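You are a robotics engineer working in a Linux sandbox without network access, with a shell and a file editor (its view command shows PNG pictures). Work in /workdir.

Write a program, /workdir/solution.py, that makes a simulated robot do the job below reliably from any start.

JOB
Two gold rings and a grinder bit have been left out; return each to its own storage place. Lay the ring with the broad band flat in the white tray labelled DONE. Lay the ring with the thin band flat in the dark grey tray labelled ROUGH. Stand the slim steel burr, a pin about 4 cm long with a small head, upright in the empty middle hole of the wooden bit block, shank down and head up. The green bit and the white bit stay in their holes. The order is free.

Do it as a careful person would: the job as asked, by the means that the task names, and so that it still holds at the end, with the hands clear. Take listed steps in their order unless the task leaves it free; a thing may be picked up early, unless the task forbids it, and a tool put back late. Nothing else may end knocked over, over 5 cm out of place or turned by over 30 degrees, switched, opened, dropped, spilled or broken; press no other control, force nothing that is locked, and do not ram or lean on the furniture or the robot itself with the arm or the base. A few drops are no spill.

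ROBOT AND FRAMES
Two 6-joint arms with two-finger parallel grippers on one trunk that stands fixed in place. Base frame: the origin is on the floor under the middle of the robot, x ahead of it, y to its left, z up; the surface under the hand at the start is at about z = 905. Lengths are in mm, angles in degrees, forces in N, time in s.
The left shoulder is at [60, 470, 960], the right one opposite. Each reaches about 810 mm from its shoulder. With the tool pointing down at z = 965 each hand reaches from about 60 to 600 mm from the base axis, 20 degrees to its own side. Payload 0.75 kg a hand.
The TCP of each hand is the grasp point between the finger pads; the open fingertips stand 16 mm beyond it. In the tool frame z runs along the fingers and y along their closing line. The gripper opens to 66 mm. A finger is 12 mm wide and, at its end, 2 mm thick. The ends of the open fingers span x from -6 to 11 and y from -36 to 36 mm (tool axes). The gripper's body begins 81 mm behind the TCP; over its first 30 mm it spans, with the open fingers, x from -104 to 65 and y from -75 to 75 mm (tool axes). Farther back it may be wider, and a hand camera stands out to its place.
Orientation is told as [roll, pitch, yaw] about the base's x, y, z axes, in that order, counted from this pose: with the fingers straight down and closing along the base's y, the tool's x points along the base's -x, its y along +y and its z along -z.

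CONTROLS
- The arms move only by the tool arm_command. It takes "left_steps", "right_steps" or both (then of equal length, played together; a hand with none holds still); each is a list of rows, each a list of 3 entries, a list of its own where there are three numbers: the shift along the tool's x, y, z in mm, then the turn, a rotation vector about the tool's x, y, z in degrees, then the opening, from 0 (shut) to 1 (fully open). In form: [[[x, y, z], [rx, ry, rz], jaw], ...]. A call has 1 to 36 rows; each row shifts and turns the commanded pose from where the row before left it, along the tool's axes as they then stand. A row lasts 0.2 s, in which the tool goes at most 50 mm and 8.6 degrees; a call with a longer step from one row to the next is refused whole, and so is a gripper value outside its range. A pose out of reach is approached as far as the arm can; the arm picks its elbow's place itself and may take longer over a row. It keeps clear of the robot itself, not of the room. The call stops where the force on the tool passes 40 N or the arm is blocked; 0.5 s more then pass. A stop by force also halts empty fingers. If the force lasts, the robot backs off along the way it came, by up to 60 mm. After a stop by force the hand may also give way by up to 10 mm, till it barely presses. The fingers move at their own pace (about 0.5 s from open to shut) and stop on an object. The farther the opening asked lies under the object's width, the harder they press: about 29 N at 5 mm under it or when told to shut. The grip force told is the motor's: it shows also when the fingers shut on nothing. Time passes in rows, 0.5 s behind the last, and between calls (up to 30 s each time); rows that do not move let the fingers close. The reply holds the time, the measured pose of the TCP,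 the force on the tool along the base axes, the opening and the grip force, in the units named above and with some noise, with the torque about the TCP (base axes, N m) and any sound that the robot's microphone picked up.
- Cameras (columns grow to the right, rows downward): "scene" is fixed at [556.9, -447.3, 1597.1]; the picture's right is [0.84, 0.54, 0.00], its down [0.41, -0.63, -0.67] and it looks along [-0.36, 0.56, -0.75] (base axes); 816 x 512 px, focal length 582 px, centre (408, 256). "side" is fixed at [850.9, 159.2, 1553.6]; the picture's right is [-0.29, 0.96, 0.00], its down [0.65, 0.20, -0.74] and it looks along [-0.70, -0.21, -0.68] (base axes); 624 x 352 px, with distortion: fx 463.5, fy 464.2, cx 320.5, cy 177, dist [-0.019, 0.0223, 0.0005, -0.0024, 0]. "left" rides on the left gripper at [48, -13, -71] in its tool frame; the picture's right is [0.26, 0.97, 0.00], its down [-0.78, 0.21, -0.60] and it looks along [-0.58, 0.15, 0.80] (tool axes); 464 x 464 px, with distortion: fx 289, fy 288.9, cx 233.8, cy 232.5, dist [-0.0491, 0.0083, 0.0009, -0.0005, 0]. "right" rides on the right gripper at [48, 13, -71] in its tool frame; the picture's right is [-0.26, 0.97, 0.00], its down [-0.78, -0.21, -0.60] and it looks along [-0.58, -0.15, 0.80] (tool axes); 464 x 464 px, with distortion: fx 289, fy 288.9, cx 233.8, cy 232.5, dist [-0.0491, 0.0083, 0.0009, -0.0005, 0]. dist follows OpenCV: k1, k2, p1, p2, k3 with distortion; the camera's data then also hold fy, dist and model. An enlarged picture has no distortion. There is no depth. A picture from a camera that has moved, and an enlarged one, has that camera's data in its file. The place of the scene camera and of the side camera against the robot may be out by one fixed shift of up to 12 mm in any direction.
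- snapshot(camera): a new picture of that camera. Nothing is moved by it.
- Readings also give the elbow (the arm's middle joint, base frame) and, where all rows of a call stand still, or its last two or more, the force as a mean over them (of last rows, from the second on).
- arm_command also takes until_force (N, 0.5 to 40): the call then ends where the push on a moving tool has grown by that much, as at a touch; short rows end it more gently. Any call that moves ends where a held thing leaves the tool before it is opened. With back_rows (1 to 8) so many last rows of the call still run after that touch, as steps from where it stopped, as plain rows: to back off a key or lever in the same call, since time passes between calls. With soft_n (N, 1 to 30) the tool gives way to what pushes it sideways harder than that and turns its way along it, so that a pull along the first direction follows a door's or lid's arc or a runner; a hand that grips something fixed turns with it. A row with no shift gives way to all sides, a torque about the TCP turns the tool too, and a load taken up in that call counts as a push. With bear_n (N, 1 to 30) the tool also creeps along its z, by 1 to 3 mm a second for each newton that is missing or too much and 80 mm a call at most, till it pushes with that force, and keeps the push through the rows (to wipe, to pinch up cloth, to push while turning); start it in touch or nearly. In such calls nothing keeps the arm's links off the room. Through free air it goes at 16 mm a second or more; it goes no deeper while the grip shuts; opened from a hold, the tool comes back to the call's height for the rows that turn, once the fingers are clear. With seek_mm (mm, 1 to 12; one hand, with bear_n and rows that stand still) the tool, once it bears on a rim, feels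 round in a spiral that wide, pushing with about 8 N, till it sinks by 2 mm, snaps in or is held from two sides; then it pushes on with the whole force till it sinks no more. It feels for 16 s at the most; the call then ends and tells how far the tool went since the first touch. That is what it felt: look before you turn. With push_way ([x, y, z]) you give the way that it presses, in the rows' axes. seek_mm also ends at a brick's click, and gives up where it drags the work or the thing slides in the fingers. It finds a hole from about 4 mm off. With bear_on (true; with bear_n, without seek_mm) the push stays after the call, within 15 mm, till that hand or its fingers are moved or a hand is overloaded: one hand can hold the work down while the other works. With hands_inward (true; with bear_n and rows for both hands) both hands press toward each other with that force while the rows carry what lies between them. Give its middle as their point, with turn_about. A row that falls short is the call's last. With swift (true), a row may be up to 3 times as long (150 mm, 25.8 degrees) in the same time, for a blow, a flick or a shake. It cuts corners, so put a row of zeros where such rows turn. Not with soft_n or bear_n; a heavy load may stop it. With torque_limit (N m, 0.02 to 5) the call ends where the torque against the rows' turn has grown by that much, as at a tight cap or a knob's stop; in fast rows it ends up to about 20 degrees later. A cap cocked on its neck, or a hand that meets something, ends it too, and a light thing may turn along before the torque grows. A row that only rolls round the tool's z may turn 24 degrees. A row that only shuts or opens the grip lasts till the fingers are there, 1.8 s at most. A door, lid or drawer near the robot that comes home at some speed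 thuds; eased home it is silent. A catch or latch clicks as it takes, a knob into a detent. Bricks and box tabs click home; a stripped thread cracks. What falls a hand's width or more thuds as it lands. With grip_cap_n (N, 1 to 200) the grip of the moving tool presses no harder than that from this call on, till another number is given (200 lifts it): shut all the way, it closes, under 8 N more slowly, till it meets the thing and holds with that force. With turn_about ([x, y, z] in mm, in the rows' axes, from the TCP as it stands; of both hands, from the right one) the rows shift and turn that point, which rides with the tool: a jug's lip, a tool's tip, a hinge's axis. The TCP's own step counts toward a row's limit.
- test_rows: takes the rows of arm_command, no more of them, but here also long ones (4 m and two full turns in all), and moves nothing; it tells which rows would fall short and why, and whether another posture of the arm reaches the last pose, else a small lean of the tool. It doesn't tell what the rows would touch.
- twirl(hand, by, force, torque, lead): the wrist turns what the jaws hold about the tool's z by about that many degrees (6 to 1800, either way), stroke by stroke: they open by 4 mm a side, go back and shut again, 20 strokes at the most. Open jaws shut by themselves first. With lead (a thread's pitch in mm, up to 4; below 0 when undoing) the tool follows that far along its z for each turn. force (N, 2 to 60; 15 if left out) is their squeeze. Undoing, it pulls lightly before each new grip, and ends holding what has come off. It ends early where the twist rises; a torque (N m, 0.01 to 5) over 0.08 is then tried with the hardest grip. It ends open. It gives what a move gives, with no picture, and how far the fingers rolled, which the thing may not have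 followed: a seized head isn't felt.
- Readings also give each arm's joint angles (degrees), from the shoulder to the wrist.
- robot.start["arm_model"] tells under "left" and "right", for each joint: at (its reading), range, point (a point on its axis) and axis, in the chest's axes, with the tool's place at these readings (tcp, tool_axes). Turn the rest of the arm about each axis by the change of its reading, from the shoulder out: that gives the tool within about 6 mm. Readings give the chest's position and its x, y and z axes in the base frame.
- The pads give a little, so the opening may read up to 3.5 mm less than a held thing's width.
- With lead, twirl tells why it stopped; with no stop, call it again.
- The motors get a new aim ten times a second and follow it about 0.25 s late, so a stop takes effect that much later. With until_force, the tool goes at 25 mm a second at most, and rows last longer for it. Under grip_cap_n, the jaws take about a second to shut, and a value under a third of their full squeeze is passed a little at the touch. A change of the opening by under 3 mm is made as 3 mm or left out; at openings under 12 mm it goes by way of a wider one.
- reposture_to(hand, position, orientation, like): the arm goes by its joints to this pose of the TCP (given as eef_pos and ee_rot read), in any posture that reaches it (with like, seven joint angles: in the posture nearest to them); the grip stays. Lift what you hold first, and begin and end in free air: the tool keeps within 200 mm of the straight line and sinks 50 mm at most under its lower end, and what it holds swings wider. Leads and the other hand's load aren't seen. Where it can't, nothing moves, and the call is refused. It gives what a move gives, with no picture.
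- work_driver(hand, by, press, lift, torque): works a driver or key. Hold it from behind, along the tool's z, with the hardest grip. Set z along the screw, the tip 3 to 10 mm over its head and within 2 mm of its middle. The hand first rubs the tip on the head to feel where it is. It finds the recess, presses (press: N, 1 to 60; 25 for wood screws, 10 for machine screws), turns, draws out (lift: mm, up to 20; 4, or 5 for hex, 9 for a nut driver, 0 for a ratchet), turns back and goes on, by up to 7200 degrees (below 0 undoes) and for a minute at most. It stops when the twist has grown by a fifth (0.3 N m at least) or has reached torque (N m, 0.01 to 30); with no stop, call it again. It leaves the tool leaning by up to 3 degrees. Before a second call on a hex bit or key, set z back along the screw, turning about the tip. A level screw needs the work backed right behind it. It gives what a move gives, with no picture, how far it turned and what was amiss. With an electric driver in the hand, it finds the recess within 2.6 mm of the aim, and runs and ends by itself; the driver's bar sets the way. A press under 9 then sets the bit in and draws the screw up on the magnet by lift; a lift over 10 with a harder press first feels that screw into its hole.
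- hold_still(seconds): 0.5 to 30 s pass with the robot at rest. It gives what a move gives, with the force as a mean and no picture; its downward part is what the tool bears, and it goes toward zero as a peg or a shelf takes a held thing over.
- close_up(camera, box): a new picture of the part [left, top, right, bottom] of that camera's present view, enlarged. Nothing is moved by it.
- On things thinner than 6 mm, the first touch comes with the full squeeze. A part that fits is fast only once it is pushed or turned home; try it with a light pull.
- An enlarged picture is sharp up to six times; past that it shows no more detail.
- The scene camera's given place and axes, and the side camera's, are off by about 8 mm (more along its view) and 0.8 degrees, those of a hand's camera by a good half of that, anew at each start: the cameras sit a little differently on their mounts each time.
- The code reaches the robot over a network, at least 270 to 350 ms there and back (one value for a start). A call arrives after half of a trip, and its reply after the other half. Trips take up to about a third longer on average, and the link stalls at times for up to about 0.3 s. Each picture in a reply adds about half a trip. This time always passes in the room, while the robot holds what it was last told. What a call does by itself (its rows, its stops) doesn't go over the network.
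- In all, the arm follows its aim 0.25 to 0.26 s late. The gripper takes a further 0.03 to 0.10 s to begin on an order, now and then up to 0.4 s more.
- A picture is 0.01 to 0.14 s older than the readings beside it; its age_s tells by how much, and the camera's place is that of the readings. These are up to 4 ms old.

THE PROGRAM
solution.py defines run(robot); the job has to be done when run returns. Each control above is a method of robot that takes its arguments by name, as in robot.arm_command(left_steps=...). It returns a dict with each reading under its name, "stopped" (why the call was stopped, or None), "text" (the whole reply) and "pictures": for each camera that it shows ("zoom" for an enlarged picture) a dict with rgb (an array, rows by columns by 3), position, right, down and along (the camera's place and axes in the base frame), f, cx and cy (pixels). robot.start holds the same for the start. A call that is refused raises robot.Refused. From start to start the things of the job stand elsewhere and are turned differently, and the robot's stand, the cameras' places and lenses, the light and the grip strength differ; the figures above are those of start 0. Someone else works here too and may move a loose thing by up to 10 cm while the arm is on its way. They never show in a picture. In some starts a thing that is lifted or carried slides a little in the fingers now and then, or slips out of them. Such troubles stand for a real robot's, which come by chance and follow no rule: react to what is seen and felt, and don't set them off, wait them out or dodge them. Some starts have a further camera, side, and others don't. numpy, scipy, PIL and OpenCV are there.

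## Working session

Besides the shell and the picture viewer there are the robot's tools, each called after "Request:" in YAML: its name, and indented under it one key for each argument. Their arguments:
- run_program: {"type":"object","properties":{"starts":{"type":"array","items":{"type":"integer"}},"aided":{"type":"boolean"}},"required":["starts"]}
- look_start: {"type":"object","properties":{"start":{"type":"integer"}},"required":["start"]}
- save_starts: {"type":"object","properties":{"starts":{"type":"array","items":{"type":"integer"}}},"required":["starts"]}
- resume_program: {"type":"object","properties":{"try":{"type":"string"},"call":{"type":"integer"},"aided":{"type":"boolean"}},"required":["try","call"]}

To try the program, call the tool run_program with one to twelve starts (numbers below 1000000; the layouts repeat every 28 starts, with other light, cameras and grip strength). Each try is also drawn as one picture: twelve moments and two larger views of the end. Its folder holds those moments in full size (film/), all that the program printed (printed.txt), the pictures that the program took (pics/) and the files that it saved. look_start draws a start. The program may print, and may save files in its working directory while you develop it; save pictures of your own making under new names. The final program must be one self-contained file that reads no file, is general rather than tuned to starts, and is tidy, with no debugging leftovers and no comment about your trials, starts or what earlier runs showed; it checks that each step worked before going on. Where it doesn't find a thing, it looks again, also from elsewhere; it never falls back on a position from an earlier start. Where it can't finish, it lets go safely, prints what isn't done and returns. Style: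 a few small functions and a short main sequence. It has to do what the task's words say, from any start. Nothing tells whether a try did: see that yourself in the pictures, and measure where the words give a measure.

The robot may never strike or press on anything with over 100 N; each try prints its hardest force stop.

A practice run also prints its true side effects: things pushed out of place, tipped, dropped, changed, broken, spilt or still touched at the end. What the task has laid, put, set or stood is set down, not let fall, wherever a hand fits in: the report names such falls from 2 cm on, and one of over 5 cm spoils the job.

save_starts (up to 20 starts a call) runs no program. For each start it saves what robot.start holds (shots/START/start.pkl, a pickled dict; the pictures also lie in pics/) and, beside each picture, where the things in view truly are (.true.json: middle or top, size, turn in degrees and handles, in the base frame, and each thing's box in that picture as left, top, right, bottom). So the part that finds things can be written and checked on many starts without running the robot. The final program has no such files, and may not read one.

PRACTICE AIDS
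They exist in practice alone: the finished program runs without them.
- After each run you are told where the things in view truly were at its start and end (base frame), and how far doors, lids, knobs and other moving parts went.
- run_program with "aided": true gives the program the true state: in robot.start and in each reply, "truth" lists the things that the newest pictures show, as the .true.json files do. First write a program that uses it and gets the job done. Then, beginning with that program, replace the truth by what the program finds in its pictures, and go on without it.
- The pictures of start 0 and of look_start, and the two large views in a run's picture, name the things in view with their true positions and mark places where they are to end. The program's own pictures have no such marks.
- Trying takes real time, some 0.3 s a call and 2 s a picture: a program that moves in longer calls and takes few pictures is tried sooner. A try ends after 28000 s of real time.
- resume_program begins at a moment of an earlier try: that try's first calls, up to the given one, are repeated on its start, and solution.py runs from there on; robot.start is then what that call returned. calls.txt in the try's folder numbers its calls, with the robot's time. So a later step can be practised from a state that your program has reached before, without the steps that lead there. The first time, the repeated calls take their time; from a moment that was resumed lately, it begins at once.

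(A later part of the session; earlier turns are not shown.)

```bash
cd /workdir; cat dev/core.py; cat dev/spy.py; cat dev/exp_peck.py; cat dev/ed.py
```

```text
import itertools
from collections import namedtuple

import cv2
import numpy as np
from scipy.optimize import least_squares
from scipy.spatial.transform import Rotation

BENCH = 905.0                        # height of the bench top
UP = np.array([0.0, 0.0, 1.0])
DOWN_POSE = np.diag([-1.0, 1.0, -1.0])
TIP = np.array([2.5, 0.0, 16.0])     # middle of the fingers' ends, tool frame
TIP_HALF = 5.0                       # half the width of a finger's end
FULL_OPEN = 66.0
JOINTS = [0, 1, 3, 4, 5, 6]          # the readings' entries that are real joints
FRICTION = np.radians([0.15, 0.80, 0.36, 0.15, 0.2, 0.15])   # how far a joint trails its command


class Trouble(Exception):
    """A step did not work out."""


# ---------------------------------------------------------------- geometry

def unit(v):
    return v / np.linalg.norm(v, axis=-1, keepdims=True)


def turn(vector):
    """Rotation matrix of a rotation vector in degrees."""
    return cv2.Rodrigues(np.radians(np.asarray(vector, float)))[0]


def turn_of(matrix):
    return Rotation.from_matrix(matrix).as_rotvec(degrees=True)


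def way(heading):
    return np.array([np.cos(np.radians(heading)), np.sin(np.radians(heading)), 0.0])


def heading_of(v):
    return np.degrees(np.arctan2(v[1], v[0]))


def wrap(angle, period=360.0):
    return (angle + period / 2) % period - period / 2


def at_height(point, height):
    return np.array([point[0], point[1], BENCH + height])


def tool_axes(heading, lean=0.0):
    """The fingers lean from straight down toward the heading; the camera is on their rear side."""
    return turn(heading * UP) @ turn([0, -lean, 0]) @ DOWN_POSE


def angles_of(axes):
    heading = heading_of(axes[:, 1]) - 90
    return np.array([heading, np.degrees(np.arctan2(axes[:, 2] @ way(heading), -axes[2, 2]))])


def pose_at(point, height, heading, lean=0.0):
    """A pose is the fingertips' place followed by the hand's heading and lean."""
    return np.r_[at_height(point, height), heading, lean]


def between(poses, pace, swing):
    """Steps of at most `pace` mm and `swing` degrees from the first pose through the others."""
    legs = [(a, b, max(np.linalg.norm((b - a)[:3]) / pace, np.linalg.norm((b - a)[3:]) / swing))
            for a, b in zip(poses, poses[1:])]
    return np.vstack([np.linspace(a, b, int(count) + 2)[1:] for a, b, count in legs])


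def nearest_to(lines):
    """The point nearest to some lines, each given by a point and a direction."""
    across = [np.eye(3) - np.outer(ray, ray) for _, ray in lines]
    return np.linalg.solve(sum(across), sum(a @ point for a, (point, _) in zip(across, lines)))


def grid(us, vs):
    return np.stack(np.meshgrid(us, vs, indexing="ij"), -1)


class View:
    """A picture with its camera; `hidden` holds convex bodies (corner lists) that block it."""

    def __init__(self, picture, place, axes, hidden=()):
        self.rgb, self.place, self.axes = picture["rgb"], place, axes
        self.focal = np.array([picture["f"], picture.get("fy", picture["f"])])
        self.centre = np.array([picture["cx"], picture["cy"]])
        self.k1, self.k2 = picture.get("dist", [0, 0])[:2]
        self.free = np.ones(self.rgb.shape[:2], np.uint8)
        for corners in hidden:
            outline = np.clip(self.pixels(corners, False), -2e4, 2e4).astype(np.int32)
            cv2.fillConvexPoly(self.free, cv2.convexHull(outline), 0)

    def lens(self, xy):
        r2 = np.minimum((xy ** 2).sum(-1, keepdims=True), 2.0)
        return 1 + self.k1 * r2 + self.k2 * r2 ** 2

    def pixels(self, points, distort=True):
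        d = (points - self.place) @ self.axes
        xy = d[..., :2] / np.maximum(d[..., 2:], 1.0)
        return self.centre + self.focal * xy * (self.lens(xy) if distort else 1)

    def rays(self, pixels):
        seen = xy = (pixels - self.centre) / self.focal
        for _ in range(4):
            xy = seen / self.lens(xy)
        return unit(np.concatenate([xy, np.ones_like(xy[..., :1])], -1) @ self.axes.T)

    def sample(self, points):
        """Colours at a grid of points, and which of them are in sight."""
        uv = (self.pixels(points) - 0.5).astype(np.float32)
        rgb = cv2.remap(self.rgb.astype(np.float32), uv, None, cv2.INTER_LINEAR, borderMode=cv2.BORDER_REPLICATE)
        return rgb, cv2.remap(self.free, uv, None, cv2.INTER_NEAREST) > 0


class Plan:
    """A view redrawn on a plane; unless told otherwise it is level, with rows along x and columns along y."""

    def __init__(self, view, middle, half, step, ways=np.eye(3)[:2]):
        half = np.broadcast_to(half, 2)
        self.middle, self.step, self.ways, self.origin = middle, step, ways, middle - half @ ways
        self.points = self.point(grid(*[np.arange(int(2 * h / step) + 1) for h in half]))
        self.rgb, self.seen = view.sample(self.points)
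        self.log = np.log(self.rgb + 8)

    def point(self, index):
        return self.origin + np.asarray(index) * self.step @ self.ways


def hit(place, rays, z):
    return place + rays * (z - place[..., 2:]) / rays[..., 2:]


def blur(image, sigma):
    return cv2.GaussianBlur(np.asarray(image, np.float32), (0, 0), sigma)


def shrink(mask, radius):
    return cv2.erode(mask.astype(np.uint8), np.ones((2 * radius + 1,) * 2, np.uint8)) > 0


def peak(scores):
    """Sub-pixel index and value of a map's highest point."""
    index = np.array(np.unravel_index(np.argmax(scores), scores.shape))
    top, fine = scores[tuple(index)], index.astype(float)
    for axis, step in enumerate(np.eye(scores.ndim, dtype=int)):
        if 0 < index[axis] < scores.shape[axis] - 1:
            low, high = scores[tuple(index - step)], scores[tuple(index + step)]
            fine[axis] += 0.5 * (high - low) / max(2 * top - low - high, 1e-9)
    return fine, top


# ---------------------------------------------------------------- the arms

class Chain:
    """Kinematics of one arm in the frame of its readings."""

    def __init__(self, start, name):
        model, chest = start["arm_model"][name], np.array(start["chest position"])
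        self.home = np.radians(np.array(model["at"])[JOINTS])
        self.limits = np.radians(np.array(model["range"])[JOINTS])
        self.points = np.array(model["point"])[JOINTS] + chest
        self.axes = unit(np.array(model["axis"])[JOINTS])
        self.tcp = np.array(model["tcp"]) + chest
        self.tool = Rotation.from_matrix(np.array(model["tool_axes"]).T).as_matrix()

    def pose(self, joints):
        """TCP, tool axes and Jacobian."""
        rot, shift, axes, points = np.eye(3), np.zeros(3), [], []
        for axis, point, angle in zip(self.axes, self.points, joints - self.home):
            axes.append(rot @ axis)
            points.append(rot @ point + shift)
            rot = rot @ cv2.Rodrigues(axis * angle)[0]
            shift = points[-1] - rot @ point
        tcp, axes = rot @ self.tcp + shift, np.array(axes)
        return tcp, rot @ self.tool, np.vstack([np.cross(axes, tcp - np.array(points)).T, axes.T])

    def solve(self, tcp, axes, joints):
        """The posture nearest to `joints` that has this pose, or None."""
        for _ in range(25):
            now, now_axes, jacobian = self.pose(joints)
            error = np.r_[tcp - now, np.radians(turn_of(axes @ now_axes.T))]
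            if np.abs(error * [1, 1, 1, 300, 300, 300]).max() < 0.01:
                return joints
            step = np.linalg.lstsq(jacobian, error, rcond=None)[0]
            joints = joints + step / max(1.0, np.abs(step).max() / 0.3)
        return None

    def easy(self, joints):
        """Is the posture well inside the ranges, with neither elbow nor wrist straight?"""
        if joints is None:
            return False
        room = np.minimum(joints - self.limits[:, 0], self.limits[:, 1] - joints)
        return np.degrees(room).min() > 4 and np.degrees(joints[[2, 4]]).min() > 18


class Hand:
    """One arm with its camera. Places are those of the fingertips, corrected by the calibration."""

    def __init__(self, robot, name):
        self.robot, self.name, self.side = robot, name, 1 if name == "left" else -1
        self.chain = Chain(robot.start, name)
        self.shoulder = self.chain.points[1]
        self.bias, self.offset = np.eye(3), np.zeros(3)
        self.jaw, self.sag, self.play = FULL_OPEN, np.zeros(6), FRICTION
        self.read(robot.start)
        self.commanded, self.angles, self.aim = (self.tcp, DOWN_POSE), np.zeros(2), self.joints
        self.picture = robot.start["pictures"][name]
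        self.given = [self.given_mount(self.picture)]
        self.mount = self.given[0][0]

    def call(self, control, **arguments):
        try:
            return getattr(self.robot, control)(**arguments)
        except self.robot.Refused as refusal:
            raise Trouble(f"{control} was refused: {refusal}") from None

    def read(self, reply):
        self.tcp = np.array(reply[self.name + "_eef_pos"])
        self.read_axes = Rotation.from_euler("xyz", reply[self.name + "_ee_rot"], degrees=True).as_matrix() @ DOWN_POSE
        self.joints = np.radians(np.array(reply[self.name + "_joint angles"])[JOINTS])
        self.opening = reply[self.name + "_opening"]

    @property
    def axes(self):
        return self.bias @ self.read_axes

    @property
    def tip(self):
        return self.tcp + self.offset + self.axes @ TIP

    @property
    def pose(self):
        return np.r_[self.tip, self.angles]

    @property
    def holding(self):
        return self.jaw == 0 and self.opening > 0.7

    def posture(self, tip, axes, near):
        return self.chain.solve(tip - self.offset - axes @ TIP, self.bias.T @ axes, near)

    def route(self, poses):
        """The present posture and those that follow for these poses, as far as they are in reach."""
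        path = [self.posture(self.tip, self.axes, self.joints)]
        for step in poses:
            joints = self.posture(step[:3], tool_axes(*step[3:]), path[-1])
            if joints is None:
                break
            path.append(joints)

    def reaches(self, *poses):
        steps = between([self.pose, *poses], 60.0, 12.0)
        path = self.route(steps)
        return len(path) > len(steps) and all(map(self.chain.easy, path[2:]))

    def send(self, postures):
        rows, (tcp, axes) = [], self.commanded
        for goal, goal_axes, _ in map(self.chain.pose, postures):
            count = int(max(np.linalg.norm(goal - tcp) / 45, np.linalg.norm(turn_of(axes.T @ goal_axes)) / 8)) + 1
            for left in range(count, 0, -1):
                shift, spin = axes.T @ (goal - tcp) / left, turn_of(axes.T @ goal_axes) / left
                tcp, axes = tcp + axes @ shift, axes @ turn(spin)
                rows.append(([shift.tolist(), spin.tolist(), self.jaw / FULL_OPEN], (tcp, axes)))
        for first in range(0, len(rows), 36):
            steps, poses = zip(*rows[first:first + 36])
            reply = self.call("arm_command", **{self.name + "_steps": list(steps)})
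            self.read(reply)
            self.commanded = poses[-1]
            if reply["stopped"]:
                self.commanded, self.aim = (self.tcp, self.read_axes), self.joints
                self.angles = self.angles + wrap(angles_of(self.axes) - self.angles)
                raise Trouble(f"the {self.name} arm stopped: {reply['stopped']}")

    def move(self, goal, pace=30.0):
        """A straight move through free air. Each joint is led by what it trails, which the move also learns."""
        steps = between([self.pose, goal], pace, 5.5)
        path = self.route(steps)
        if len(path) <= len(steps):
            raise Trouble(f"the {self.name} arm does not reach {goal[:3].round()}")
        ways = np.clip(np.degrees(np.diff(path, axis=0)) * len(steps) / 0.15, -1, 1)
        led = list(path[1:] + self.sag + ways * self.play)
        self.angles, self.aim = goal[3:], path[-1] + self.sag
        self.send(led + [led[-1], self.aim])
        miss = path[-1] - self.route([])[0]
        self.sag = np.clip(self.sag + 0.3 * miss, -0.03, 0.03)
        self.play = np.clip(self.play + 0.3 * miss * ways[-1], 0.5 * FRICTION, 1.8 * FRICTION)

    def shift(self, by, pace=10.0):
        self.move(self.pose + np.r_[by, 0, 0], pace)

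    def nod(self, height):
        """Go up or down to a height by the shoulder alone, so that friction keeps the other joints put."""
        shoulder, step = np.eye(6)[1], (height - self.tip[2]) / self.chain.pose(self.joints)[2][2, 1]
        self.aim = self.aim + shoulder * (self.route([])[0] + self.sag + step - self.aim)
        led = [self.aim + shoulder * (np.sign(step) * self.play - left * step) for left in (0.75, 0.5, 0.25, 0, 0)]
        self.send(led + [self.aim])

    def touch(self, level, step=2.5, depth=15.0):
        """Sink in short steps until the hand rests on something, or is `depth` under the level where it should."""
        aim, still, trace = self.tip[2], 0, []
        while self.tip[2] > level - depth and self.tip[2] < aim + 14 and still < (2 if self.tip[2] < level + 2.5 else 4):
            before, aim = self.tip[2], aim - step
            self.nod(aim)
            still = still + 1 if before - self.tip[2] < 0.2 * step else 0
            trace.append(self.tip[2] - level)  # DEV
        say('   touch', np.array(trace))

    def grip(self, opening):
        self.jaw = opening
        self.send([self.aim] * 3)

    def given_mount(self, picture):
        """Place and axes of the camera in the tool frame, as a picture and the readings give them."""
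        return self.read_axes.T @ (picture["position"] - self.tcp), self.read_axes.T @ camera_axes(picture)

    def reading_of(self, picture):
        """The TCP and the tool's axes when a picture was taken, free of the readings' noise."""
        place, axes = (np.mean(part, 0) for part in zip(*self.given))
        tool = camera_axes(picture) @ axes.T
        return picture["position"] - tool @ place, tool

    def view_of(self, picture):
        """The picture with its camera placed by the calibration and the fingers masked."""
        tcp, tool = self.reading_of(picture)
        tcp, tool = tcp + self.offset, self.bias @ tool
        fingers = [tcp + (TIP + finger(self.opening, side, 0.6)) @ tool.T for side in (-1, 1)]
        view = View(picture, tcp + tool @ self.mount, self.bias @ camera_axes(picture), fingers)
        view.tcp, view.tool = tcp, tool
        return view

    def shoot(self, box=None):
        reply = self.call("close_up", camera=self.name, box=box) if box else self.call("snapshot", camera=self.name)
        picture = reply["pictures"]["zoom" if box else self.name]
        self.given.append(self.given_mount(picture))
        self.tcp, self.read_axes = self.reading_of(picture)
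        return picture

    def close_up(self, point, half):
        """A view that shows `half` mm to each side of the point."""
        whole = View(self.picture, self.tcp + self.offset + self.axes @ self.mount, self.axes @ self.given[-1][1])
        size = np.array(whole.rgb.shape[1::-1])
        reach = np.clip(half * whole.focal[0] / ((point - whole.place) @ whole.axes[:, 2]), size.min() / 12, size.min() / 2)
        middle = np.clip(whole.pixels(point), reach, size - reach)
        return self.view_of(self.shoot(np.r_[middle - reach, middle + reach].round().astype(int).tolist()))


def camera_axes(picture):
    return Rotation.from_matrix(np.array([picture["right"], picture["down"], picture["along"]]).T).as_matrix()


def finger(opening, side, margin=0.0):
    """Corners of one finger, from the fingertips' middle, in tool axes."""
    return np.array([[x * (half + margin), side * (opening / 2 + y), z]
                     for half, inner, outer, z in ((TIP_HALF, 0, 2, margin), (12, 0, 9, -20), (27, 6, 24, -62), (27, 12, 40, -80))
                     for x in (-1, 1) for y in (inner - margin, outer + margin)])


# ---------------------------------------------------------------- calibration

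def calibrate_mount(hand, views):
    """Place the camera in the tool frame by where it sees the fingertips, which alone are dark in all views."""
    flat = grid(np.arange(-25, 25, 0.1), np.arange(-55, 55, 0.1))
    points = np.concatenate([flat, np.full_like(flat[..., :1], TIP[2])], -1)
    grey = np.max([view.sample(view.tcp + points @ view.tool.T)[0].mean(-1) for view in views], 0)
    dark, lines = grey < np.percentile(grey, [5, 60]) @ [0.65, 0.35], []
    for side in (-1, 1):
        _, labels, sizes, _ = cv2.connectedComponentsWithStats(np.uint8(dark & (side * flat[..., 1] > 10)))
        own = points[labels == 1 + np.argmax(sizes[1:, cv2.CC_STAT_AREA])]
        corner = own[np.argmax(own @ [1, -0.6 * side, 0])]
        lines.append((TIP + [TIP_HALF, side * hand.opening / 2, 0], unit(corner - hand.mount)))
    say('mount', nearest_to(lines) - hand.mount)
    hand.mount = nearest_to(lines)


def texture(view):
    """The bench's fine pattern, seen from above, and where that is valid."""
    plan = Plan(view, [400, 0, BENCH], (200, 500), 1.0)
    grey = plan.log.mean(-1)
    near = np.linalg.norm(plan.points - view.place, axis=-1) < 1.5 * (view.place[2] - BENCH)
    valid = shrink(plan.seen & near & (grey > np.median(grey[plan.seen & near]) - 0.7), 3)
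    fine = blur(grey, 1.2) - blur(grey * valid, 7) / (blur(valid, 7) + 1e-3)
    return plan, np.clip(fine, -0.04, 0.04) * valid, valid


def matches(first, second, half=18, reach=22):
    """Pairs of plan points at which two textures show the same patch."""
    (plan, one, valid), (_, two, valid_two) = first, second
    both, edge, pairs = valid & valid_two, half + reach, []
    for i, j in itertools.product(*[range(edge, n - edge, 12) for n in one.shape]):
        patch = np.s_[i - half:i + half, j - half:j + half]
        if both[patch].mean() > 0.85:
            index, score = peak(cv2.matchTemplate(two[i - edge:i + edge, j - edge:j + edge], one[patch], cv2.TM_CCOEFF_NORMED))
            if score > 0.55:
                pairs.append([plan.point([i, j]), plan.point(index - reach + [i, j])])
    return np.array(pairs).reshape(-1, 2, 3)


def calibrate_bias(hand, views):
    """Find how the hand is turned against its readings: the bench must look alike from all places."""
    textures = [texture(view) for view in views]
    links = [(i, j, matches(textures[i], textures[j])) for i, j in itertools.combinations(range(len(views)), 2)]

    def errors(x):
        each, gaps = x[4:].reshape(-1, 6), []

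        def on_bench(k, points):
            view, rot = views[k], turn(x[:3] + each[k, :3])
            place = view.tcp + rot @ (view.place - view.tcp) + each[k, 3:] + x[3] * UP
            return hit(place, (points - view.place) @ rot.T, BENCH)[:, :2]

        for i, j, pairs in links:
            gap = (on_bench(i, pairs[:, 0]) - on_bench(j, pairs[:, 1])).ravel()
            gaps.append(np.sign(gap) * np.sqrt(np.log1p((gap / 0.6) ** 2)))
        return np.r_[np.concatenate(gaps), x[:4] / [4, 4, 4, 8], (each / [0.2, 0.2, 0.2, 0.6, 0.6, 0.6]).ravel()]

    fit = least_squares(errors, np.zeros(4 + 6 * len(views)))
    hand.bias = turn(fit.x[:3]) @ hand.bias
    say('bias', fit.x[:4], [len(l[2]) for l in links])


import pickle as _pickle, time as _time, traceback as _tb
_out = open("log.txt", "w")
_KEPT, SEEN, _NOW = [], {}, {}
np.set_printoptions(precision=2, suppress=True, linewidth=200)
def say(*a):
    print(*a, file=_out, flush=True)
def tr(n='steel burr bit'):
    t = SEEN.get(n); return t and (t['centre'], t['tilt'])
TRUE = {'broad ring':'broad cast ring','thin ring':'rough ring','white tray':'white ring tray','grey tray':'grey ring tray','block':'wooden bit block','burr':'steel burr bit'}
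def shown(name, thing):
    if not thing: return 'NONE ' + str(tr(TRUE[name]))
    t = SEEN.get(TRUE[name]); d = (thing.place - t['centre'])[:2] if t else np.zeros(2)
    return f"{thing.score:.2f} {thing.place[:2]} h{thing.heading:.0f} t{thing.trait:.2f} d{d.round()}" + (' OFF' if np.linalg.norm(d) > 32 else '')
class Spy:
    def __init__(s, robot):
        s.robot, s.start, s.Refused, s.n = robot, robot.start, robot.Refused, 0
        s.note(robot.start)
    def note(s, r):
        if 'clock' in r: _NOW['clock'] = r['clock']
        for t in r.get('truth') or []:
            if 'centre' in t:
                o = SEEN.get(t['name']); SEEN[t['name']] = t
                if o and np.linalg.norm(np.subtract(o['centre'], t['centre'])) > 8 and t['name'] in ('white ring tray','grey ring tray','wooden bit block'): say('   MOVED', t['name'], o['centre'], t['centre'])
    def __getattr__(s, name):
        f = getattr(s.robot, name)
        def call(**kw):
            r = f(**kw); s.n += 1; s.note(r)
            if r.get("stopped"): say("   STOP call", s.n, r["stopped"], r.get('left_eef_pos'), r.get('right_eef_pos'))
            if "sound" in r["text"] or "hear" in r["text"] or "short" in r["text"]: say("   NOTE", s.n, [l for l in r["text"].split("\n") if "sound" in l or "hear" in l or "short" in l])
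            return r
        return call
def keep(tag, view, **more):
    d = dict(view.__dict__); d["rgb"] = cv2.imencode(".png", view.rgb)[1]; d["free"] = cv2.imencode(".png", view.free)[1]
    _KEPT.append((tag, d, dict(more, truth=dict(SEEN))))
    return view
_run = run
def run(robot):
    t = _time.time()
    try:
        _run(Spy(robot))
    except Exception:
        say(_tb.format_exc()); print(_tb.format_exc()[-300:])
    say("real time", round(_time.time() - t), "cpu", round(_time.process_time()))
    _pickle.dump(_KEPT, open("views.pkl", "wb"))

_nod = Hand.nod
_TR = []
def nod(self, height):
    _nod(self, height); _TR.append(self.tip.copy())
Hand.nod = nod
def peck(hand, pin, hole, heading):
    R = turn(heading * UP)
    v = keep('gauge', hand.close_up(pin.point, 12), pin=pin.point, end=pin.end, shank=pin.shank, hole=hole, heading=heading)
    for k, beyond in enumerate((0.3, 0.3, 0.3, 0.3, 0.3, 0.3, 0.3)):
        hand.nod(pin.level(hole[2] + 6.0))
        hole, view = see_hole(hand, hole, 5.0)
        if np.linalg.norm(pin.point - hole) < 9:
            pin.measure(view, (1.5, 1.5))
        for n in range(8):
            miss = pin.landing(hole[2]) - hole - beyond * way(heading)
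            if np.linalg.norm(miss) < 0.45:
                break
            hand.shift((hole[2] + 6.0 - pin.point[2]) * UP - miss, 3.0)
        keep('aimed', hand.close_up(hole + 3 * UP, 9), pin=pin.point, end=pin.end, shank=pin.shank, hole=hole, heading=heading, landing=pin.landing(hole[2]))
        say('  AIM', n, (pin.point - hole) @ R, (pin.landing(hole[2]) - hole) @ R)
        _TR.clear()
        hand.touch(pin.level(hole[2]), 2.0, 4.0)
        off = pin.point - hand.tip
        say('  TRACE', ' '.join(str(((t + off - hole) @ R).round(1)) for t in _TR))
        keep('contact', hand.close_up(hole + 3 * UP, 9), pin=pin.point, end=pin.end, shank=pin.shank, hole=hole, heading=heading)
        say('  peck', beyond, (pin.point - hole) @ R, tr())
        if pin.point[2] > hole[2] - 2:
            hole = hit(view.place, hole - view.place, (hole[2] + pin.point[2]) / 2)
    raise SystemExit
def _run(robot):
    cell = Cell(robot)
    cell.survey()
    for name in ("grey tray", "white tray", "block", "burr"):
        persist(cell, lambda: cell.find(name), 1)
    try: persist(cell, lambda: stand_burr(cell), 3)
    except SystemExit: pass
def sub(path, pairs):
    s=open(path).read()
    for a,b in pairs:
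        assert s.count(a)==1,(path,a,s.count(a))
        s=s.replace(a,b)
    open(path,'w').write(s)
def cut(path,a,b,new):
    s=open(path).read(); i=s.index(a); j=s.index(b,i) if b else len(s)
    open(path,'w').write(s[:i]+new+s[j:])
c,e,j='/workdir/dev/core.py','/workdir/dev/see.py','/workdir/dev/job.py'
def build():
    s=''.join(open(f'/workdir/dev/{f}.py').read() for f in ('core','see','job','spy')); compile(s,'s','exec'); open('/workdir/solution.py','w').write(s)
```

```bash
cd /workdir; cat dev/see.py; cat dev/ld.py dev/pick.py dev/show.py dev/tagged.py dev/brief.py dev/brief2.sh
```

```text
# ---------------------------------------------------------------- seeing

Thing = namedtuple("Thing", "score place heading trait", defaults=[0.0, 0.0])    # trait: a ring's band, a tray's shade


def stroke(points, weight=1.0):
    """Line segments through some points and their mirror images: rows of start, end and weight."""
    z = np.array(points, float) @ [1, 1j]
    return np.array([[a, b, weight] for line in (z, z.conj()) for a, b in zip(line, line[1:])])


def box(x, y, cut):
    return stroke([(x, 0), (x, y - cut), (x - cut, y), (cut - x, y), (-x, y - cut), (-x, 0)])


BLOCK_TOP, BIT_MIDDLE, TRAY_FLOOR = 20.0, 43.0, 3.0
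TRAY_RIM, BLOCK_EDGE = box(69, 49, 6), box(45, 20, 1)
HOLE_RIM = stroke([1.75 * way(angle)[:2] for angle in np.linspace(0, 100, 9)])
HEAD = np.array([(6.8, 1.5), (8.8, 2.6), (11.5, 3.0), (15, 2.3), (19, 0.4)])
FLUTES = np.vstack([stroke(HEAD, 1.3)] + [stroke(HEAD * [1, k], 0.3) for k in (0.25, 0.5, 0.75)])
BURR = np.vstack([FLUTES, stroke([(-19, 1.5), (6.8, 1.5)]), stroke([(-19, 0), (-19, 1.3)], 4)]
                 + [stroke([(21 * end, y), (30 * end, y)], -0.5) for end in (-1, 1) for y in (0.7, 1.5)])
SHANK_END = np.vstack([stroke([(-4, 1.5), (-0.3, 1.5)]), stroke([(-0.1, 1.3), (0.35, 0.5), (0.35, 0)], 2),
                       stroke([(1.2, 1.5), (4, 1.5)], -1)])


def edges(plan, sigma, faint):
    """Edge strength (0 to 1) with the doubled direction as its phase."""
    smooth = blur(plan.log, sigma / plan.step)
    square = ((np.gradient(smooth, axis=0) + 1j * np.gradient(smooth, axis=1)) ** 2).mean(-1) / plan.step ** 2
    return square / (np.abs(square) + faint ** 2) * shrink(plan.seen, int(2 * sigma / plan.step) + 1)


def correlate(image, kernel):
    return cv2.filter2D(np.float32(image), -1, np.float32(kernel), borderType=cv2.BORDER_CONSTANT)


def follow(field, outline, heading, step):
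    """For each point of a plan, how well the edges follow an outline laid there."""
    ends, weights = outline[:, :2] * np.exp(1j * np.radians(heading)) / step, outline[:, 2].real
    radius = int(np.abs(ends).max()) + 2
    kernel = np.zeros((2 * radius + 1,) * 2, complex)
    for (a, b), weight in zip(ends, weights):
        points = np.linspace(a, b, int(2 * abs(b - a)) + 2)
        index = (np.round([points.real, points.imag]) + radius).astype(int)
        np.add.at(kernel, tuple(index), -weight * (b - a) ** 2 / abs(b - a) / len(points))
    kernel /= np.abs(ends[:, 1] - ends[:, 0]) @ np.maximum(weights, 0)
    return correlate(field.real, kernel.real) + correlate(field.imag, kernel.imag)


def spots(reach, step):
    return grid(*[np.arange(-(reach // step), reach // step + 1) * step] * 2)


def slab(half, heading, reach, step):
    return blur(np.all(np.abs(spots(reach, step) @ turn(heading * UP)[:2, :2]) < half, -1), 1)


def likeness(image, shape, window, faint):
    """For each point of an image, its correlation with a shape laid there; contrast under `faint` counts less."""
    window = window / window.sum()
    shape = shape - (shape * window).sum()
    spread = np.abs(correlate(image ** 2, window) - correlate(image, window) ** 2)
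    return correlate(image, shape * window) / np.sqrt((shape ** 2 * window).sum() * (spread + faint ** 2))


def excess(plan, channel, other):
    """By how much one colour outweighs another more than it does on the bench."""
    ratio = plan.log[..., channel] - plan.log[..., other]
    return (ratio - np.median(ratio[plan.seen | ~plan.seen.any()])) * plan.seen


def summits(plan, scores, within, headings=(0,), count=1):
    """The best few places near a plan's middle, out of one score map for each heading."""
    things, near = [], np.all(np.abs(plan.points - plan.middle)[..., :2] < within, -1)
    for _ in range(count):
        index, score = peak(np.where(near, scores, -1))
        things.append(Thing(score, plan.point(index[1:]), np.interp(index[0], range(len(headings)), headings)))
        near &= np.linalg.norm(plan.points - things[-1].place, axis=-1) > 40
    return things


def trays_in(view, around, within):
    plan, headings = Plan(view, at_height(around, 15), within + 110, 2.0), range(-3, 184, 3)
    field, calm = edges(plan, 1.6, 0.015), 1 - blur(np.abs(edges(plan, 2.0, 0.05)), 20)
    trays = summits(plan, [follow(field, TRAY_RIM, h, plan.step) * calm for h in headings], within, headings, 2)

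    def shade(tray):
        out = np.max(np.abs((plan.points - tray.place) @ turn(tray.heading * UP))[..., :2] - [70, 50], -1)
        light = plan.log.mean(-1) + 5 * excess(plan, 0, 2)      # the grey tray is darker and bluer than the white one
        return np.median(light[plan.seen & (out < -20)]) - np.median(light[plan.seen & (out > 10) & (out < 70)])

    return [tray._replace(trait=shade(tray)) for tray in trays if tray.score > 0.35]


def greenness(plan):
    return np.minimum(excess(plan, 1, 0), excess(plan, 1, 2))


def blocks_in(view, around, within):
    """A wooden oblong under the green bit, heading toward that bit."""
    plan = Plan(view, at_height(around, BIT_MIDDLE), within + 50, 1.0)
    green = summits(plan, [blur(greenness(plan), 1.5)], within + 35)[0]
    if green.score < 0.2:
        return []
    plan, headings = Plan(view, at_height(green.place, BLOCK_TOP), 130, 1.5), range(-4, 185, 4)
    wood, field = np.clip(excess(plan, 0, 1) / 0.25, 0, 1), edges(plan, 1.3, 0.02)
    scores = [follow(field, BLOCK_EDGE, h, plan.step) * likeness(wood, *(slab(half, h, 90, plan.step) for half in ((46, 22), (75, 50))), 0.1)
              for h in headings]
    return [block._replace(heading=block.heading + 180 * ((green.place - block.place) @ way(block.heading) < 0))
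            for block in summits(plan, scores, 42, headings) if block.score > 0.25]


def rings_in(view, around, within):
    plan = Plan(view, at_height(around, 2.5), within + 20, 0.8)
    radius = np.linalg.norm(spots(17, plan.step), axis=-1)
    scores = likeness(blur(excess(plan, 0, 2), 1), blur(np.abs(radius - 8.7) < 1.5, 1), radius < 17, 0.02)
    return [ring for ring in summits(plan, [scores], within, count=3) if ring.score > 0.45]


def rods_in(view, around, within):
    """Short thin things that lie apart from others, as the burr does."""
    plan, headings = Plan(view, at_height(around, 2), within + 45, 1.0), range(-10, 191, 10)
    grey = np.uint8(plan.log.mean(-1) * 45)
    mark = np.minimum(cv2.absdiff(grey, cv2.medianBlur(grey, 15)) / 45, 0.25) * shrink(plan.seen, 2)
    scores = [likeness(mark, *(slab(half, h, 45, plan.step) for half in ((19, 2), (42, 14))), 0.01) for h in headings]
    return [rod for rod in summits(plan, scores, within, headings, 3) if rod.score > 0.5]


def ring_at(view, around, within):
    """Match the gold shape that a flat ring has from this side, for bands of various heights."""
    plan, bands = Plan(view, around, within + 18, 0.25), np.arange(3.0, 7.1, 0.5)
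    slant, flat = (around - view.place)[:2] / (view.place - around)[2], spots(18, plan.step)
    hoops = {z: np.abs(np.linalg.norm(flat - z * slant, axis=-1) - 9.2) < 0.7 for z in np.arange(0.25, 7, 0.25)}
    gold, *shapes = (np.dstack(np.gradient(blur(image, 2))) for image in
                     [-np.expm1(-excess(plan, 0, 2)) * plan.rgb[..., 0]]
                     + [np.any([hoop for z, hoop in hoops.items() if z < band], 0) for band in bands])
    scores = [np.pad(cv2.matchTemplate(gold, shape, cv2.TM_CCORR_NORMED), len(flat) // 2) for shape in shapes]
    score, place, band, _ = summits(plan, scores, within, bands)[0]
    return Thing(score, place, 0.0, band)


def ring_in(view, guess, within):
    """The best match at any distance, as the camera's height over the ring is known only roughly."""
    ray = ring_at(view, guess.place, within).place - view.place
    return max((ring_at(view, hit(view.place, ray, BENCH + z), 6) for z in range(-18, 28, 3)), key=lambda ring: ring.score)


def burr_in(view, guess, within):
    """Match the outline of the lying burr."""
    plan, headings = Plan(view, at_height(guess.place, 2.4), within + 24, 0.25), guess.heading + np.arange(-15, 16, 3)
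    field = edges(plan, 0.25, 0.1)
    burr = summits(plan, [follow(field, BURR, h, plan.step) for h in headings], within, headings)[0]
    return burr._replace(place=at_height(burr.place, 0))


def burrs_in(view, around, within):
    """A rod that has the burr's outline; its head is at the end where the sharp edges spread wider."""
    def widening(burr):
        ends = [Plan(view, at_height(burr.place + end * way(burr.heading), 2.4), (4, 6), 0.15, turn(burr.heading * UP).T[:2]) for end in (12, -12)]
        head, shank = (np.abs(edges(end, 0.15, 0.2)).mean() + 0.01 for end in ends)
        return np.log(head / shank)

    burrs = [burr_in(view, rod._replace(heading=wrap(rod.heading + half_turn)), 8)
             for rod in rods_in(view, around, within)[:1] if rod.score > 0.62 for half_turn in (0, 180)]
    burrs = [burr._replace(trait=widening(burr)) for burr in burrs]
    say('   burrs', [(round(float(b.score), 2), round(b.trait, 2)) for b in burrs])
    return [burr for burr in burrs if burr.score > 0.45 and burr.trait > 0.12]


def hole_in(view, around, within):
    plan = Plan(view, around, within + 3, 0.1)
    return summits(plan, [follow(edges(plan, 0.15, 0.2), HOLE_RIM, heading_of(view.place - around), plan.step)], within)[0]


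def facing(view, middle, along, half, step=0.1):
    """A plan that faces the camera, with its rows running along a direction in space."""
    return Plan(view, middle, half, step, np.array([along, unit(np.cross(along, middle - view.place))]))


def middle_hole(view, block):
    """Roughly where the block's middle hole is seen, going by the green bit beside it."""
    beside = 30 * way(block.heading) + (BIT_MIDDLE - BLOCK_TOP) * UP
    green = at_height(block.place, BLOCK_TOP) + beside
    plan = facing(view, green, UP, 60, 0.5)
    bit = slab((8, 3), 0, 14, plan.step)
    index, score = peak(correlate(np.clip(greenness(plan), 0, 0.4), bit - bit.mean()) / bit.sum())
    say('   green', round(float(score), 2), plan.point(index) - green)
    if score < 0.1:
        raise Trouble("the green bit is not in sight")
    ray = unit(plan.point(index) - view.place)
    return view.place + ray * ((green - view.place) @ ray) - beside


def shank_end_in(view, end, shank, within):
    """Where the held burr's shank ends, from the fingertips in tool axes."""
    plan = facing(view, view.tcp + view.tool @ (TIP + end), view.tool @ shank, np.add(within, 5))
    index, score = peak(follow(edges(plan, 0.12, 0.2), SHANK_END, 0, plan.step)[50:-50, 50:-50])
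    return Thing(score, view.tool.T @ (plan.point(index + 50) - view.tcp) - TIP)


def head_above(view, hole):
    """How well the burr's grey head shows, by both its flanks, where it is when the burr stands in this hole."""
    plan = facing(view, hole + 24 * UP, UP, (16, 13), 0.15)
    field, flanks = edges(plan, 0.25, 0.1), np.split(stroke([(-7, 2.0), (-4, 2.8), (-0.5, 3.0), (3, 2.5), (6, 1.4)]), 2)
    scores = [np.min([follow(field, flank, 0, plan.step / scale) for flank in flanks], 0) for scale in (0.9, 1, 1.1)]
    grey = np.abs(blur(plan.log[..., 0] - plan.log[..., 2], 10)) < 0.35
    return (np.max(scores, 0) * grey)[60:-60, 30:-30].max()
import pickle,cv2,numpy as np,sys,glob
sys.path.insert(0,'/workdir/dev')
from mont import mont
np.set_printoptions(precision=2,suppress=True,linewidth=200)
def load(run,View):
    out=[]
    for tag,d,more in pickle.load(open(f'{run}/views.pkl','rb')):
        v=View.__new__(View); v.__dict__=dict(d); v.rgb=cv2.imdecode(d['rgb'],1); v.free=cv2.imdecode(d['free'],0)
        out.append((tag,v,more))
    return out
def bgr(a): return np.clip(a,0,255).astype(np.uint8)[...,::-1].copy()
import re,json
def surveys(r,G):
    """first survey's views with the height offset taken out and the masks redrawn; truth at the start"""
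    L=[(v,m) for t,v,m in load(r,G['View']) if t=='survey'][:8]
    off=[float(re.search(r'\[(.*?)\]',l).group(1).split()[3]) for l in open(r+'/log.txt') if l.startswith('bias')]
    out=[]
    for v,m in L:
        d=off[m['hand']=='right']*G['UP']; tcp=v.tcp-d
        pic=dict(rgb=v.rgb,f=v.focal[0],fy=v.focal[1],cx=v.centre[0],cy=v.centre[1],dist=[v.k1,v.k2])
        w=G['View'](pic,v.place-d,v.axes,[tcp+(G['TIP']+G['finger'](m.get('opening',65.9),s,0.8))@v.tool.T for s in (-1,1)]); w.tcp,w.tool=tcp,v.tool; out.append(w)
    n=int(r.split('start')[-1]); T={}
    for p in glob.glob(f'/workdir/shots/{n}/pics/*.true.json'):
        T.update({t['name']:t for t in json.load(open(p))['things'] if 'centre' in t})
    return out,{**L[-1][1]['truth'],**T}
import sys; sys.path.insert(0,'/workdir/dev')
from ld import *
class View: pass
cols=int(sys.argv[1]); scale=float(sys.argv[2]); ims=[];lab=[]
for a in sys.argv[3:]:
    r,ks=a.split(':'); L=load(glob.glob('/workdir/runs/*'+r)[-1] if False else 'runs/'+r,View)
    if ks=='?': print([(k,t,m.get('name','')) for k,(t,v,m) in enumerate(L)][:110]); continue
    for k in eval('['+ks+']'):
        tag,v,m=L[k]; im=bgr(v.rgb); im[cv2.Canny(v.free*255,50,100)>0]=(0,0,255)
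        ims.append(im); lab.append(f'{r.split("start")[-1]}:{k} {tag} {m.get("name","")}')
if ims: mont(ims,cols,'/workdir/out/m1.png',scale,lab)
import sys; sys.path.insert(0,'/workdir/dev')
from ld import *
class View: pass
cols=int(sys.argv[1]); scale=float(sys.argv[2]); tags=sys.argv[3].split(','); ims=[];lab=[]
for r in sys.argv[4:]:
    for k,(tag,v,m) in enumerate(load(r,View)):
        if tags==['*'] or any(tag.startswith(t) for t in tags): ims.append(bgr(v.rgb)); lab.append(f'{r.split("start")[-1]}:{k} {tag}')
mont(ims,cols,'/workdir/out/m1.png',scale,lab); print(len(ims))
import sys; sys.path.insert(0,'/workdir/dev')
from ld import *
class View: pass
for r in sys.argv[2:]:
    print(r,[k for k,(t,v,m) in enumerate(load('runs/'+r,View)) if t+m.get('name','') in sys.argv[1].split(',')])
import sys,re
for r in sys.argv[1:]:
    out=[]
    for l in open(r+'/log.txt'):
        l=l.strip()
        if l.startswith('JOB'): out.append('|')
        elif l.startswith('miss'): out.append('m')
        elif l.startswith('opening'): out.append('G'+l.split()[1])
        elif l.startswith('reposition'): out.append('R')
        elif l.startswith('peck'):
            m=re.search(r', (\d+)\)$',l); out.append('p'+(m.group(1) if m else ''))
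        elif l.startswith('in '): out.append('IN')
        elif l.startswith('TROUBLE'): out.append('<'+l[8:60].split('([')[0]+'>')
        elif l.startswith(('STOP','NOTE','MOVED','MIS','Traceback','SURVEY')): out.append('{'+l[:110]+'}')
        elif l.startswith('find') and ('NONE' in l or 'OFF' in l): out.append('?'+l.split()[1]+('-' if 'NONE' in l else '!'))
        elif l.startswith('real'): out.append(l[10:])
    print(r.split('start')[-1]+':',' '.join(out))
python3 /workdir/dev/brief.py "$@" | sed 's/?white! ?grey! <the white tray was taken for the grey tray >/SWT/; s/?broad! ?thin! <the broad ring was taken for the thin ring >/SWR/; s/{SURVEY 1} //' | cut -c1-900
```

```bash
cd /workdir; for s in 555555 41 123456; do echo "=== $s"; grep -E "AIM|TRACE|peck|TROUBLE|STOP|MOVED|triang|heading| end |NOTE" runs/023_start$s/log.txt | cut -c1-260; done
```

```text
=== 555555
TROUBLE the white tray was taken for the grey tray ([339.0, -100.0, 908.0], 87)
  end [11.07  0.14  9.53] 0.79
  heading 123.46080124378204 ahead 40.410326669552255 block 213.46080124378204
  end [11.1   0.02  9.54] 0.96
  triang [ 312.   -253.73  924.45] touch [ 304.41 -254.    914.35]
TROUBLE the block's empty hole is not in sight ([308.0, -256.0, 947.0], 6)
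  end [10.91 -0.42 10.89] 0.88
  heading 123.46498203277591 ahead 40.25541731763977 block 213.46498203277588
  end [11.25 -0.3  11.22] 0.95
  triang [ 313.36 -256.11  925.73] touch [ 307.64 -258.23  922.57]
  AIM 2 [ 0.97 -1.01  7.33] [ 1.22 -0.31  0.  ]
  TRACE [-0.4 -0.3  6.2] [-1.2 -0.2  3.3] [-0.7  0.6  2.2] [-0.9  0.9  0.3] [-0.2 -0.2  0.3] [ 0.2 -0.6  0.3]
  peck 0.3 [ 0.94 -0.59  0.91] ([314.0, -249.0, 944.0], 2)
  AIM 7 [ 0.61 -0.66  7.58] [0.86 0.05 0.  ]
  TRACE [-0.1 -0.9  3.9] [ 0.  -1.   1.4] [-0.  -1.2  5.3] [-0.2 -1.1 -0.4] [-0.2 -1.3 -0.4] [ 0.9 -2.2 -0.2]
  peck 0.3 [ 1.33 -1.97  0.28] ([316.0, -248.0, 944.0], 1)
  end [11.32 -0.44 11.25] 1.05
  AIM 6 [ 0.61 -0.36  7.2 ] [0.86 0.32 0.  ]
  TRACE [-0.2  0.   4.5] [-0.1  0.1  1.9] [-0.3  0.2 -0.6] [-0.5  0.1 -2.1] [-0.3 -0.  -4.3]
  peck 0.3 [ 0.46 -0.05 -4.02] ([315.0, -249.0, 940.0], 3)
  end [11.25 -0.43 11.19] 1.15
  AIM 6 [ 0.78 -0.82  6.58] [ 1.   -0.19  0.  ]
  TRACE [ 1.  -0.6  4.6] [0.7 0.4 3.1] [0.5 0.3 1.7] [ 0.8  0.4 -0.2] [ 0.9  0.  -0.3] [ 1.5 -1.1 -0.4]
  peck 0.3 [ 1.98 -1.04  0.36] ([315.0, -247.0, 944.0], 3)
  end [11.23 -0.33 11.19] 1.16
  AIM 2 [ 0.79 -0.25  6.79] [1.02 0.39 0.  ]
  TRACE [ 0.7 -0.1  5.2] [ 0.4 -0.4  2.3] [-0.1 -0.2 -0.4] [ 0.1 -0.  -3.6] [ 0.1 -0.  -3.4] [ 0.3 -0.2 -5.3]
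  peck 0.3 [ 0.62 -0.1  -5.05] ([315.0, -247.0, 939.0], 3)
  end [11.24 -0.47 11.18] 1.16
  AIM 4 [ 0.47 -0.65  6.98] [0.7  0.01 0.  ]
  TRACE [0.4 0.1 3.9] [-0.1  0.3  1. ] [-0.1  0.3 -1.3] [-0.  -0.4 -0.7] [-0.   0.2 -2.9] [-0.   0.2 -6.1]
  peck 0.3 [ 0.73  0.2  -5.68] ([315.0, -247.0, 938.0], 3)
  end [11.28 -0.51 11.21] 1.08
  AIM 3 [ 0.95 -0.42  6.47] [1.17 0.2  0.  ]
  TRACE [0.6 0.1 3.1] [ 1.  -0.1  0.3] [ 0.8 -0.   1.9] [ 1.3 -0.5 -0.6] [ 1.7 -0.7 -0.6] [ 2.2 -0.9 -0.8]
  peck 0.3 [ 2.78 -0.78 -0.23] ([315.0, -244.0, 944.0], 3)
=== 41
  end [11.24 -0.07 10.82] 0.96
  heading 50.73829096555711 ahead 27.073274827169353 block 140.7382909655571
  end [11.45 -0.1  10.99] 0.76
  triang [ 375.35 -288.56  918.66] touch [ 369.34 -285.77  915.13]
  AIM 7 [ 1.02 -1.41  5.78] [ 0.51 -1.05  0.  ]
  TRACE [-0.6  0.1  1.4] [-0.1 -0.6  5.3] [-0.1 -0.3  0.3] [ 0.3 -0.2 -0. ] [ 0.7 -0.3  0. ]
  peck 0.3 [ 1.26 -1.04 -0.34] ([393.0, -292.0, 944.0], 3)
  end [11.48 -0.18 11.  ] 1.07
  AIM 6 [ 1.08 -1.17  6.17] [ 0.54 -0.8   0.  ]
  TRACE [0.2 0.  1.3] [0.2 0.1 2.9] [-0.1 -0.2  0.3] [ 0.5 -0.3  0.1] [ 0.8 -0.4  0. ]
  peck 0.3 [ 1.42 -1.04 -0.1 ] ([396.0, -289.0, 944.0], 3)
  end [11.48 -0.14 11.01] 1.08
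  AIM 1 [ 0.37 -0.71  5.14] [-0.09 -0.39  0.  ]
  TRACE [-0.   0.1  1.7] [-0.5  0.4  0.4] [ 0.8 -0.6  0.7] [ 1.2 -0.9  0.6]
  peck 0.3 [ 1.69 -1.21  0.16] ([398.0, -288.0, 944.0], 3)
TROUBLE the block's empty hole is not in sight ([397.0, -288.0, 948.0], 3)
  end [12.26  0.11 12.08] 0.9
  heading 51.015190839767456 ahead 27.174679955725285 block 141.01519083976746
  end [12.51 -0.04 12.26] 0.61
  triang [ 374.88 -289.55  921.09] touch [ 368.5  -286.37  914.89]
  AIM 7 [ 0.84 -0.93  5.31] [ 0.36 -0.59  0.  ]
  TRACE [ 0.6 -0.   2.2] [ 0.2 -0.   0.6] [ 0.5 -0.1  0.4] [ 0.7 -0.3  0.3]
  peck 0.3 [ 0.82 -0.78 -0.11] ([396.0, -290.0, 944.0], 3)
  AIM 5 [ 1.   -0.51  5.24] [ 0.53 -0.18  0.  ]
  TRACE [0.3 0.8 2.4] [ 0.3  0.4 -0.3] [ 0.1  0.7 -2.1] [-0.2  0.7 -3.5] [ 0.2  0.9 -4.8]
  peck 0.3 [ 0.46  0.12 -5.26] ([398.0, -286.0, 938.0], 3)
  end [12.48  0.12 12.27] 0.94
  AIM 1 [ 1.45 -0.88  6.37] [ 0.9 -0.5  0. ]
  TRACE [0.6 0.1 2.3] [ 1.6 -0.   5.1] [ 2.1 -0.2  0.9] [ 2.1 -0.4  0.7] [ 2.8 -1.   0.5]
  peck 0.3 [ 3.13 -1.4   0.13] ([401.0, -285.0, 944.0], 3)
  end [12.44  0.2  12.27] 1.0
  AIM 3 [ 1.04 -0.71  6.14] [ 0.51 -0.34  0.  ]
  TRACE [ 0.4 -0.1  1.2] [ 1.2 -0.2  3.8] [ 1.3 -0.3  0.5] [ 2.7 -0.4  0.4] [ 2.6 -0.4  0.3]
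  peck 0.3 [ 2.81 -0.95  0.04] ([402.0, -285.0, 944.0], 4)
  end [12.27  0.09 12.08] 0.94
  AIM 1 [ 1.02 -0.81  6.17] [ 0.49 -0.45  0.  ]
  TRACE [-0.3  0.6  0.9] [ 0.8 -0.1  3.9] [ 1.9 -0.6  0.6] [ 2.1 -0.8  0.9] [ 2.1 -0.7  0.5] [ 3.1 -1.   0.5] [ 3.5 -1.2  0.5]
  peck 0.3 [ 3.83 -1.56  0.05] ([405.0, -283.0, 944.0], 3)
  end [12.25  0.03 12.05] 1.12
  AIM 2 [ 1.41 -0.75  6.43] [ 0.86 -0.37  0.  ]
  TRACE [ 0.2 -0.2  1. ] [1.  0.4 3.6] [1.4 0.3 0.6] [1.7 0.2 0.5] [2.5 0.5 0. ] [ 3.  -0.1  0.3] [ 4.1 -0.4  0.1]
  peck 0.3 [ 4.35 -0.85 -0.5 ] ([406.0, -281.0, 944.0], 6)
  end [12.48 -0.27 12.17] 1.1
  AIM 2 [ 1.28 -0.54  6.54] [ 0.71 -0.16  0.  ]
  TRACE [0.1 0.3 2.8] [-0.1  0.3  0.2] [0.1 0.7 1.1] [-0.   0.6 -3.2] [-0.6  1.1 -5.5]
  peck 0.3 [-0.25  1.09 -5.82] ([402.0, -282.0, 938.0], 6)
=== 123456
  end [10.25 -0.26  9.97] 0.75
  heading 16.22103750705716 ahead 41.95008880653333 block 286.2210375070572
  end [10.35 -0.2  10.07] 0.94
  triang [ 371.07 -199.03  927.75] touch [ 368.72 -193.95  925.17]
  AIM 7 [0.21 0.59 6.22] [-0.13  0.32  0.  ]
  TRACE [-0.   0.1  4.3] [-0.2  0.3  0.5] [-0.2  0.4  0.3] [0.3 0.5 0.4]
  peck 0.3 [0.24 0.38 0.52] ([368.0, -189.0, 944.0], 2)
  end [10.32 -0.24 10.03] 1.01
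  AIM 0 [1.   0.3  8.63] [ 0.58 -0.04  0.  ]
  TRACE [ 0.4 -0.5  5.5] [-0.2 -0.7  2.7] [-1.2 -0.8  2.5] [-0.3  0.4  2.1]
  peck 0.3 [-0.65  0.44  2.68] ([367.0, -189.0, 946.0], 2)
  end [10.3  -0.21 10.02] 1.01
  AIM 7 [ 0.69 -0.71  4.35] [ 0.44 -0.9   0.  ]
  TRACE [-0.4 -0.6  2.8] [-0.1 -0.2  0.1] [ 0.3  0.  -1.4] [ 1.4 -0.  -1.5] [ 2.2  0.5 -1.3]
  peck 0.3 [ 1.94  0.43 -1.13] ([367.0, -189.0, 944.0], 2)
  end [10.34 -0.21 10.05] 1.11
  AIM 1 [0.62 0.02 5.69] [ 0.31 -0.22  0.  ]
  TRACE [ 0.2 -0.   1.6] [0.8 0.3 2.4] [ 0.2 -0.2 -1. ] [-0.3 -0.8 -2.8] [-0.5  0.  -2.6] [-0.7  0.4 -6.4]
  peck 0.3 [-1.04  1.6  -6.21] ([366.0, -187.0, 938.0], 3)
  end [10.32 -0.21 10.04] 1.0
  AIM 0 [0.7  0.63 8.57] [0.29 0.3  0.  ]
  TRACE [ 1.2 -0.3  7.5] [ 0.8 -1.1  4.8] [ 0.6 -1.3  3.4] [-0.1 -0.7  0. ] [ 0.8 -1.6 -0.6] [ 1.7 -1.5 -0.7] [ 1.5 -1.5 -6.4]
  peck 0.3 [ 1.06 -1.74 -6.09] ([367.0, -188.0, 938.0], 3)
  end [10.3  -0.14 10.03] 1.1
  AIM 2 [1.   0.16 5.96] [ 0.68 -0.09  0.  ]
  TRACE [1.4 0.2 3.8] [0.6 0.2 0.6] [ 0.6 -0.4 -1.9] [ 1.4  0.  -1.1] [ 1.5 -0.5 -5.1]
  peck 0.3 [ 1.29 -0.83 -4.95] ([367.0, -189.0, 940.0], 2)
  end [10.28 -0.2  10.01] 0.98
  AIM 0 [1.06 0.31 7.85] [ 0.67 -0.01  0.  ]
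  TRACE [0.3 0.8 5.3] [-0.4  0.8  3.4] [0.2 0.7 4. ] [-0.4 -0.  -1.5] [ 0.6  0.8 -1.1] [ 0.3 -0.1 -4.5]
  peck 0.3 [ 0.77 -0.06 -3.52] ([366.0, -189.0, 941.0], 2)
```

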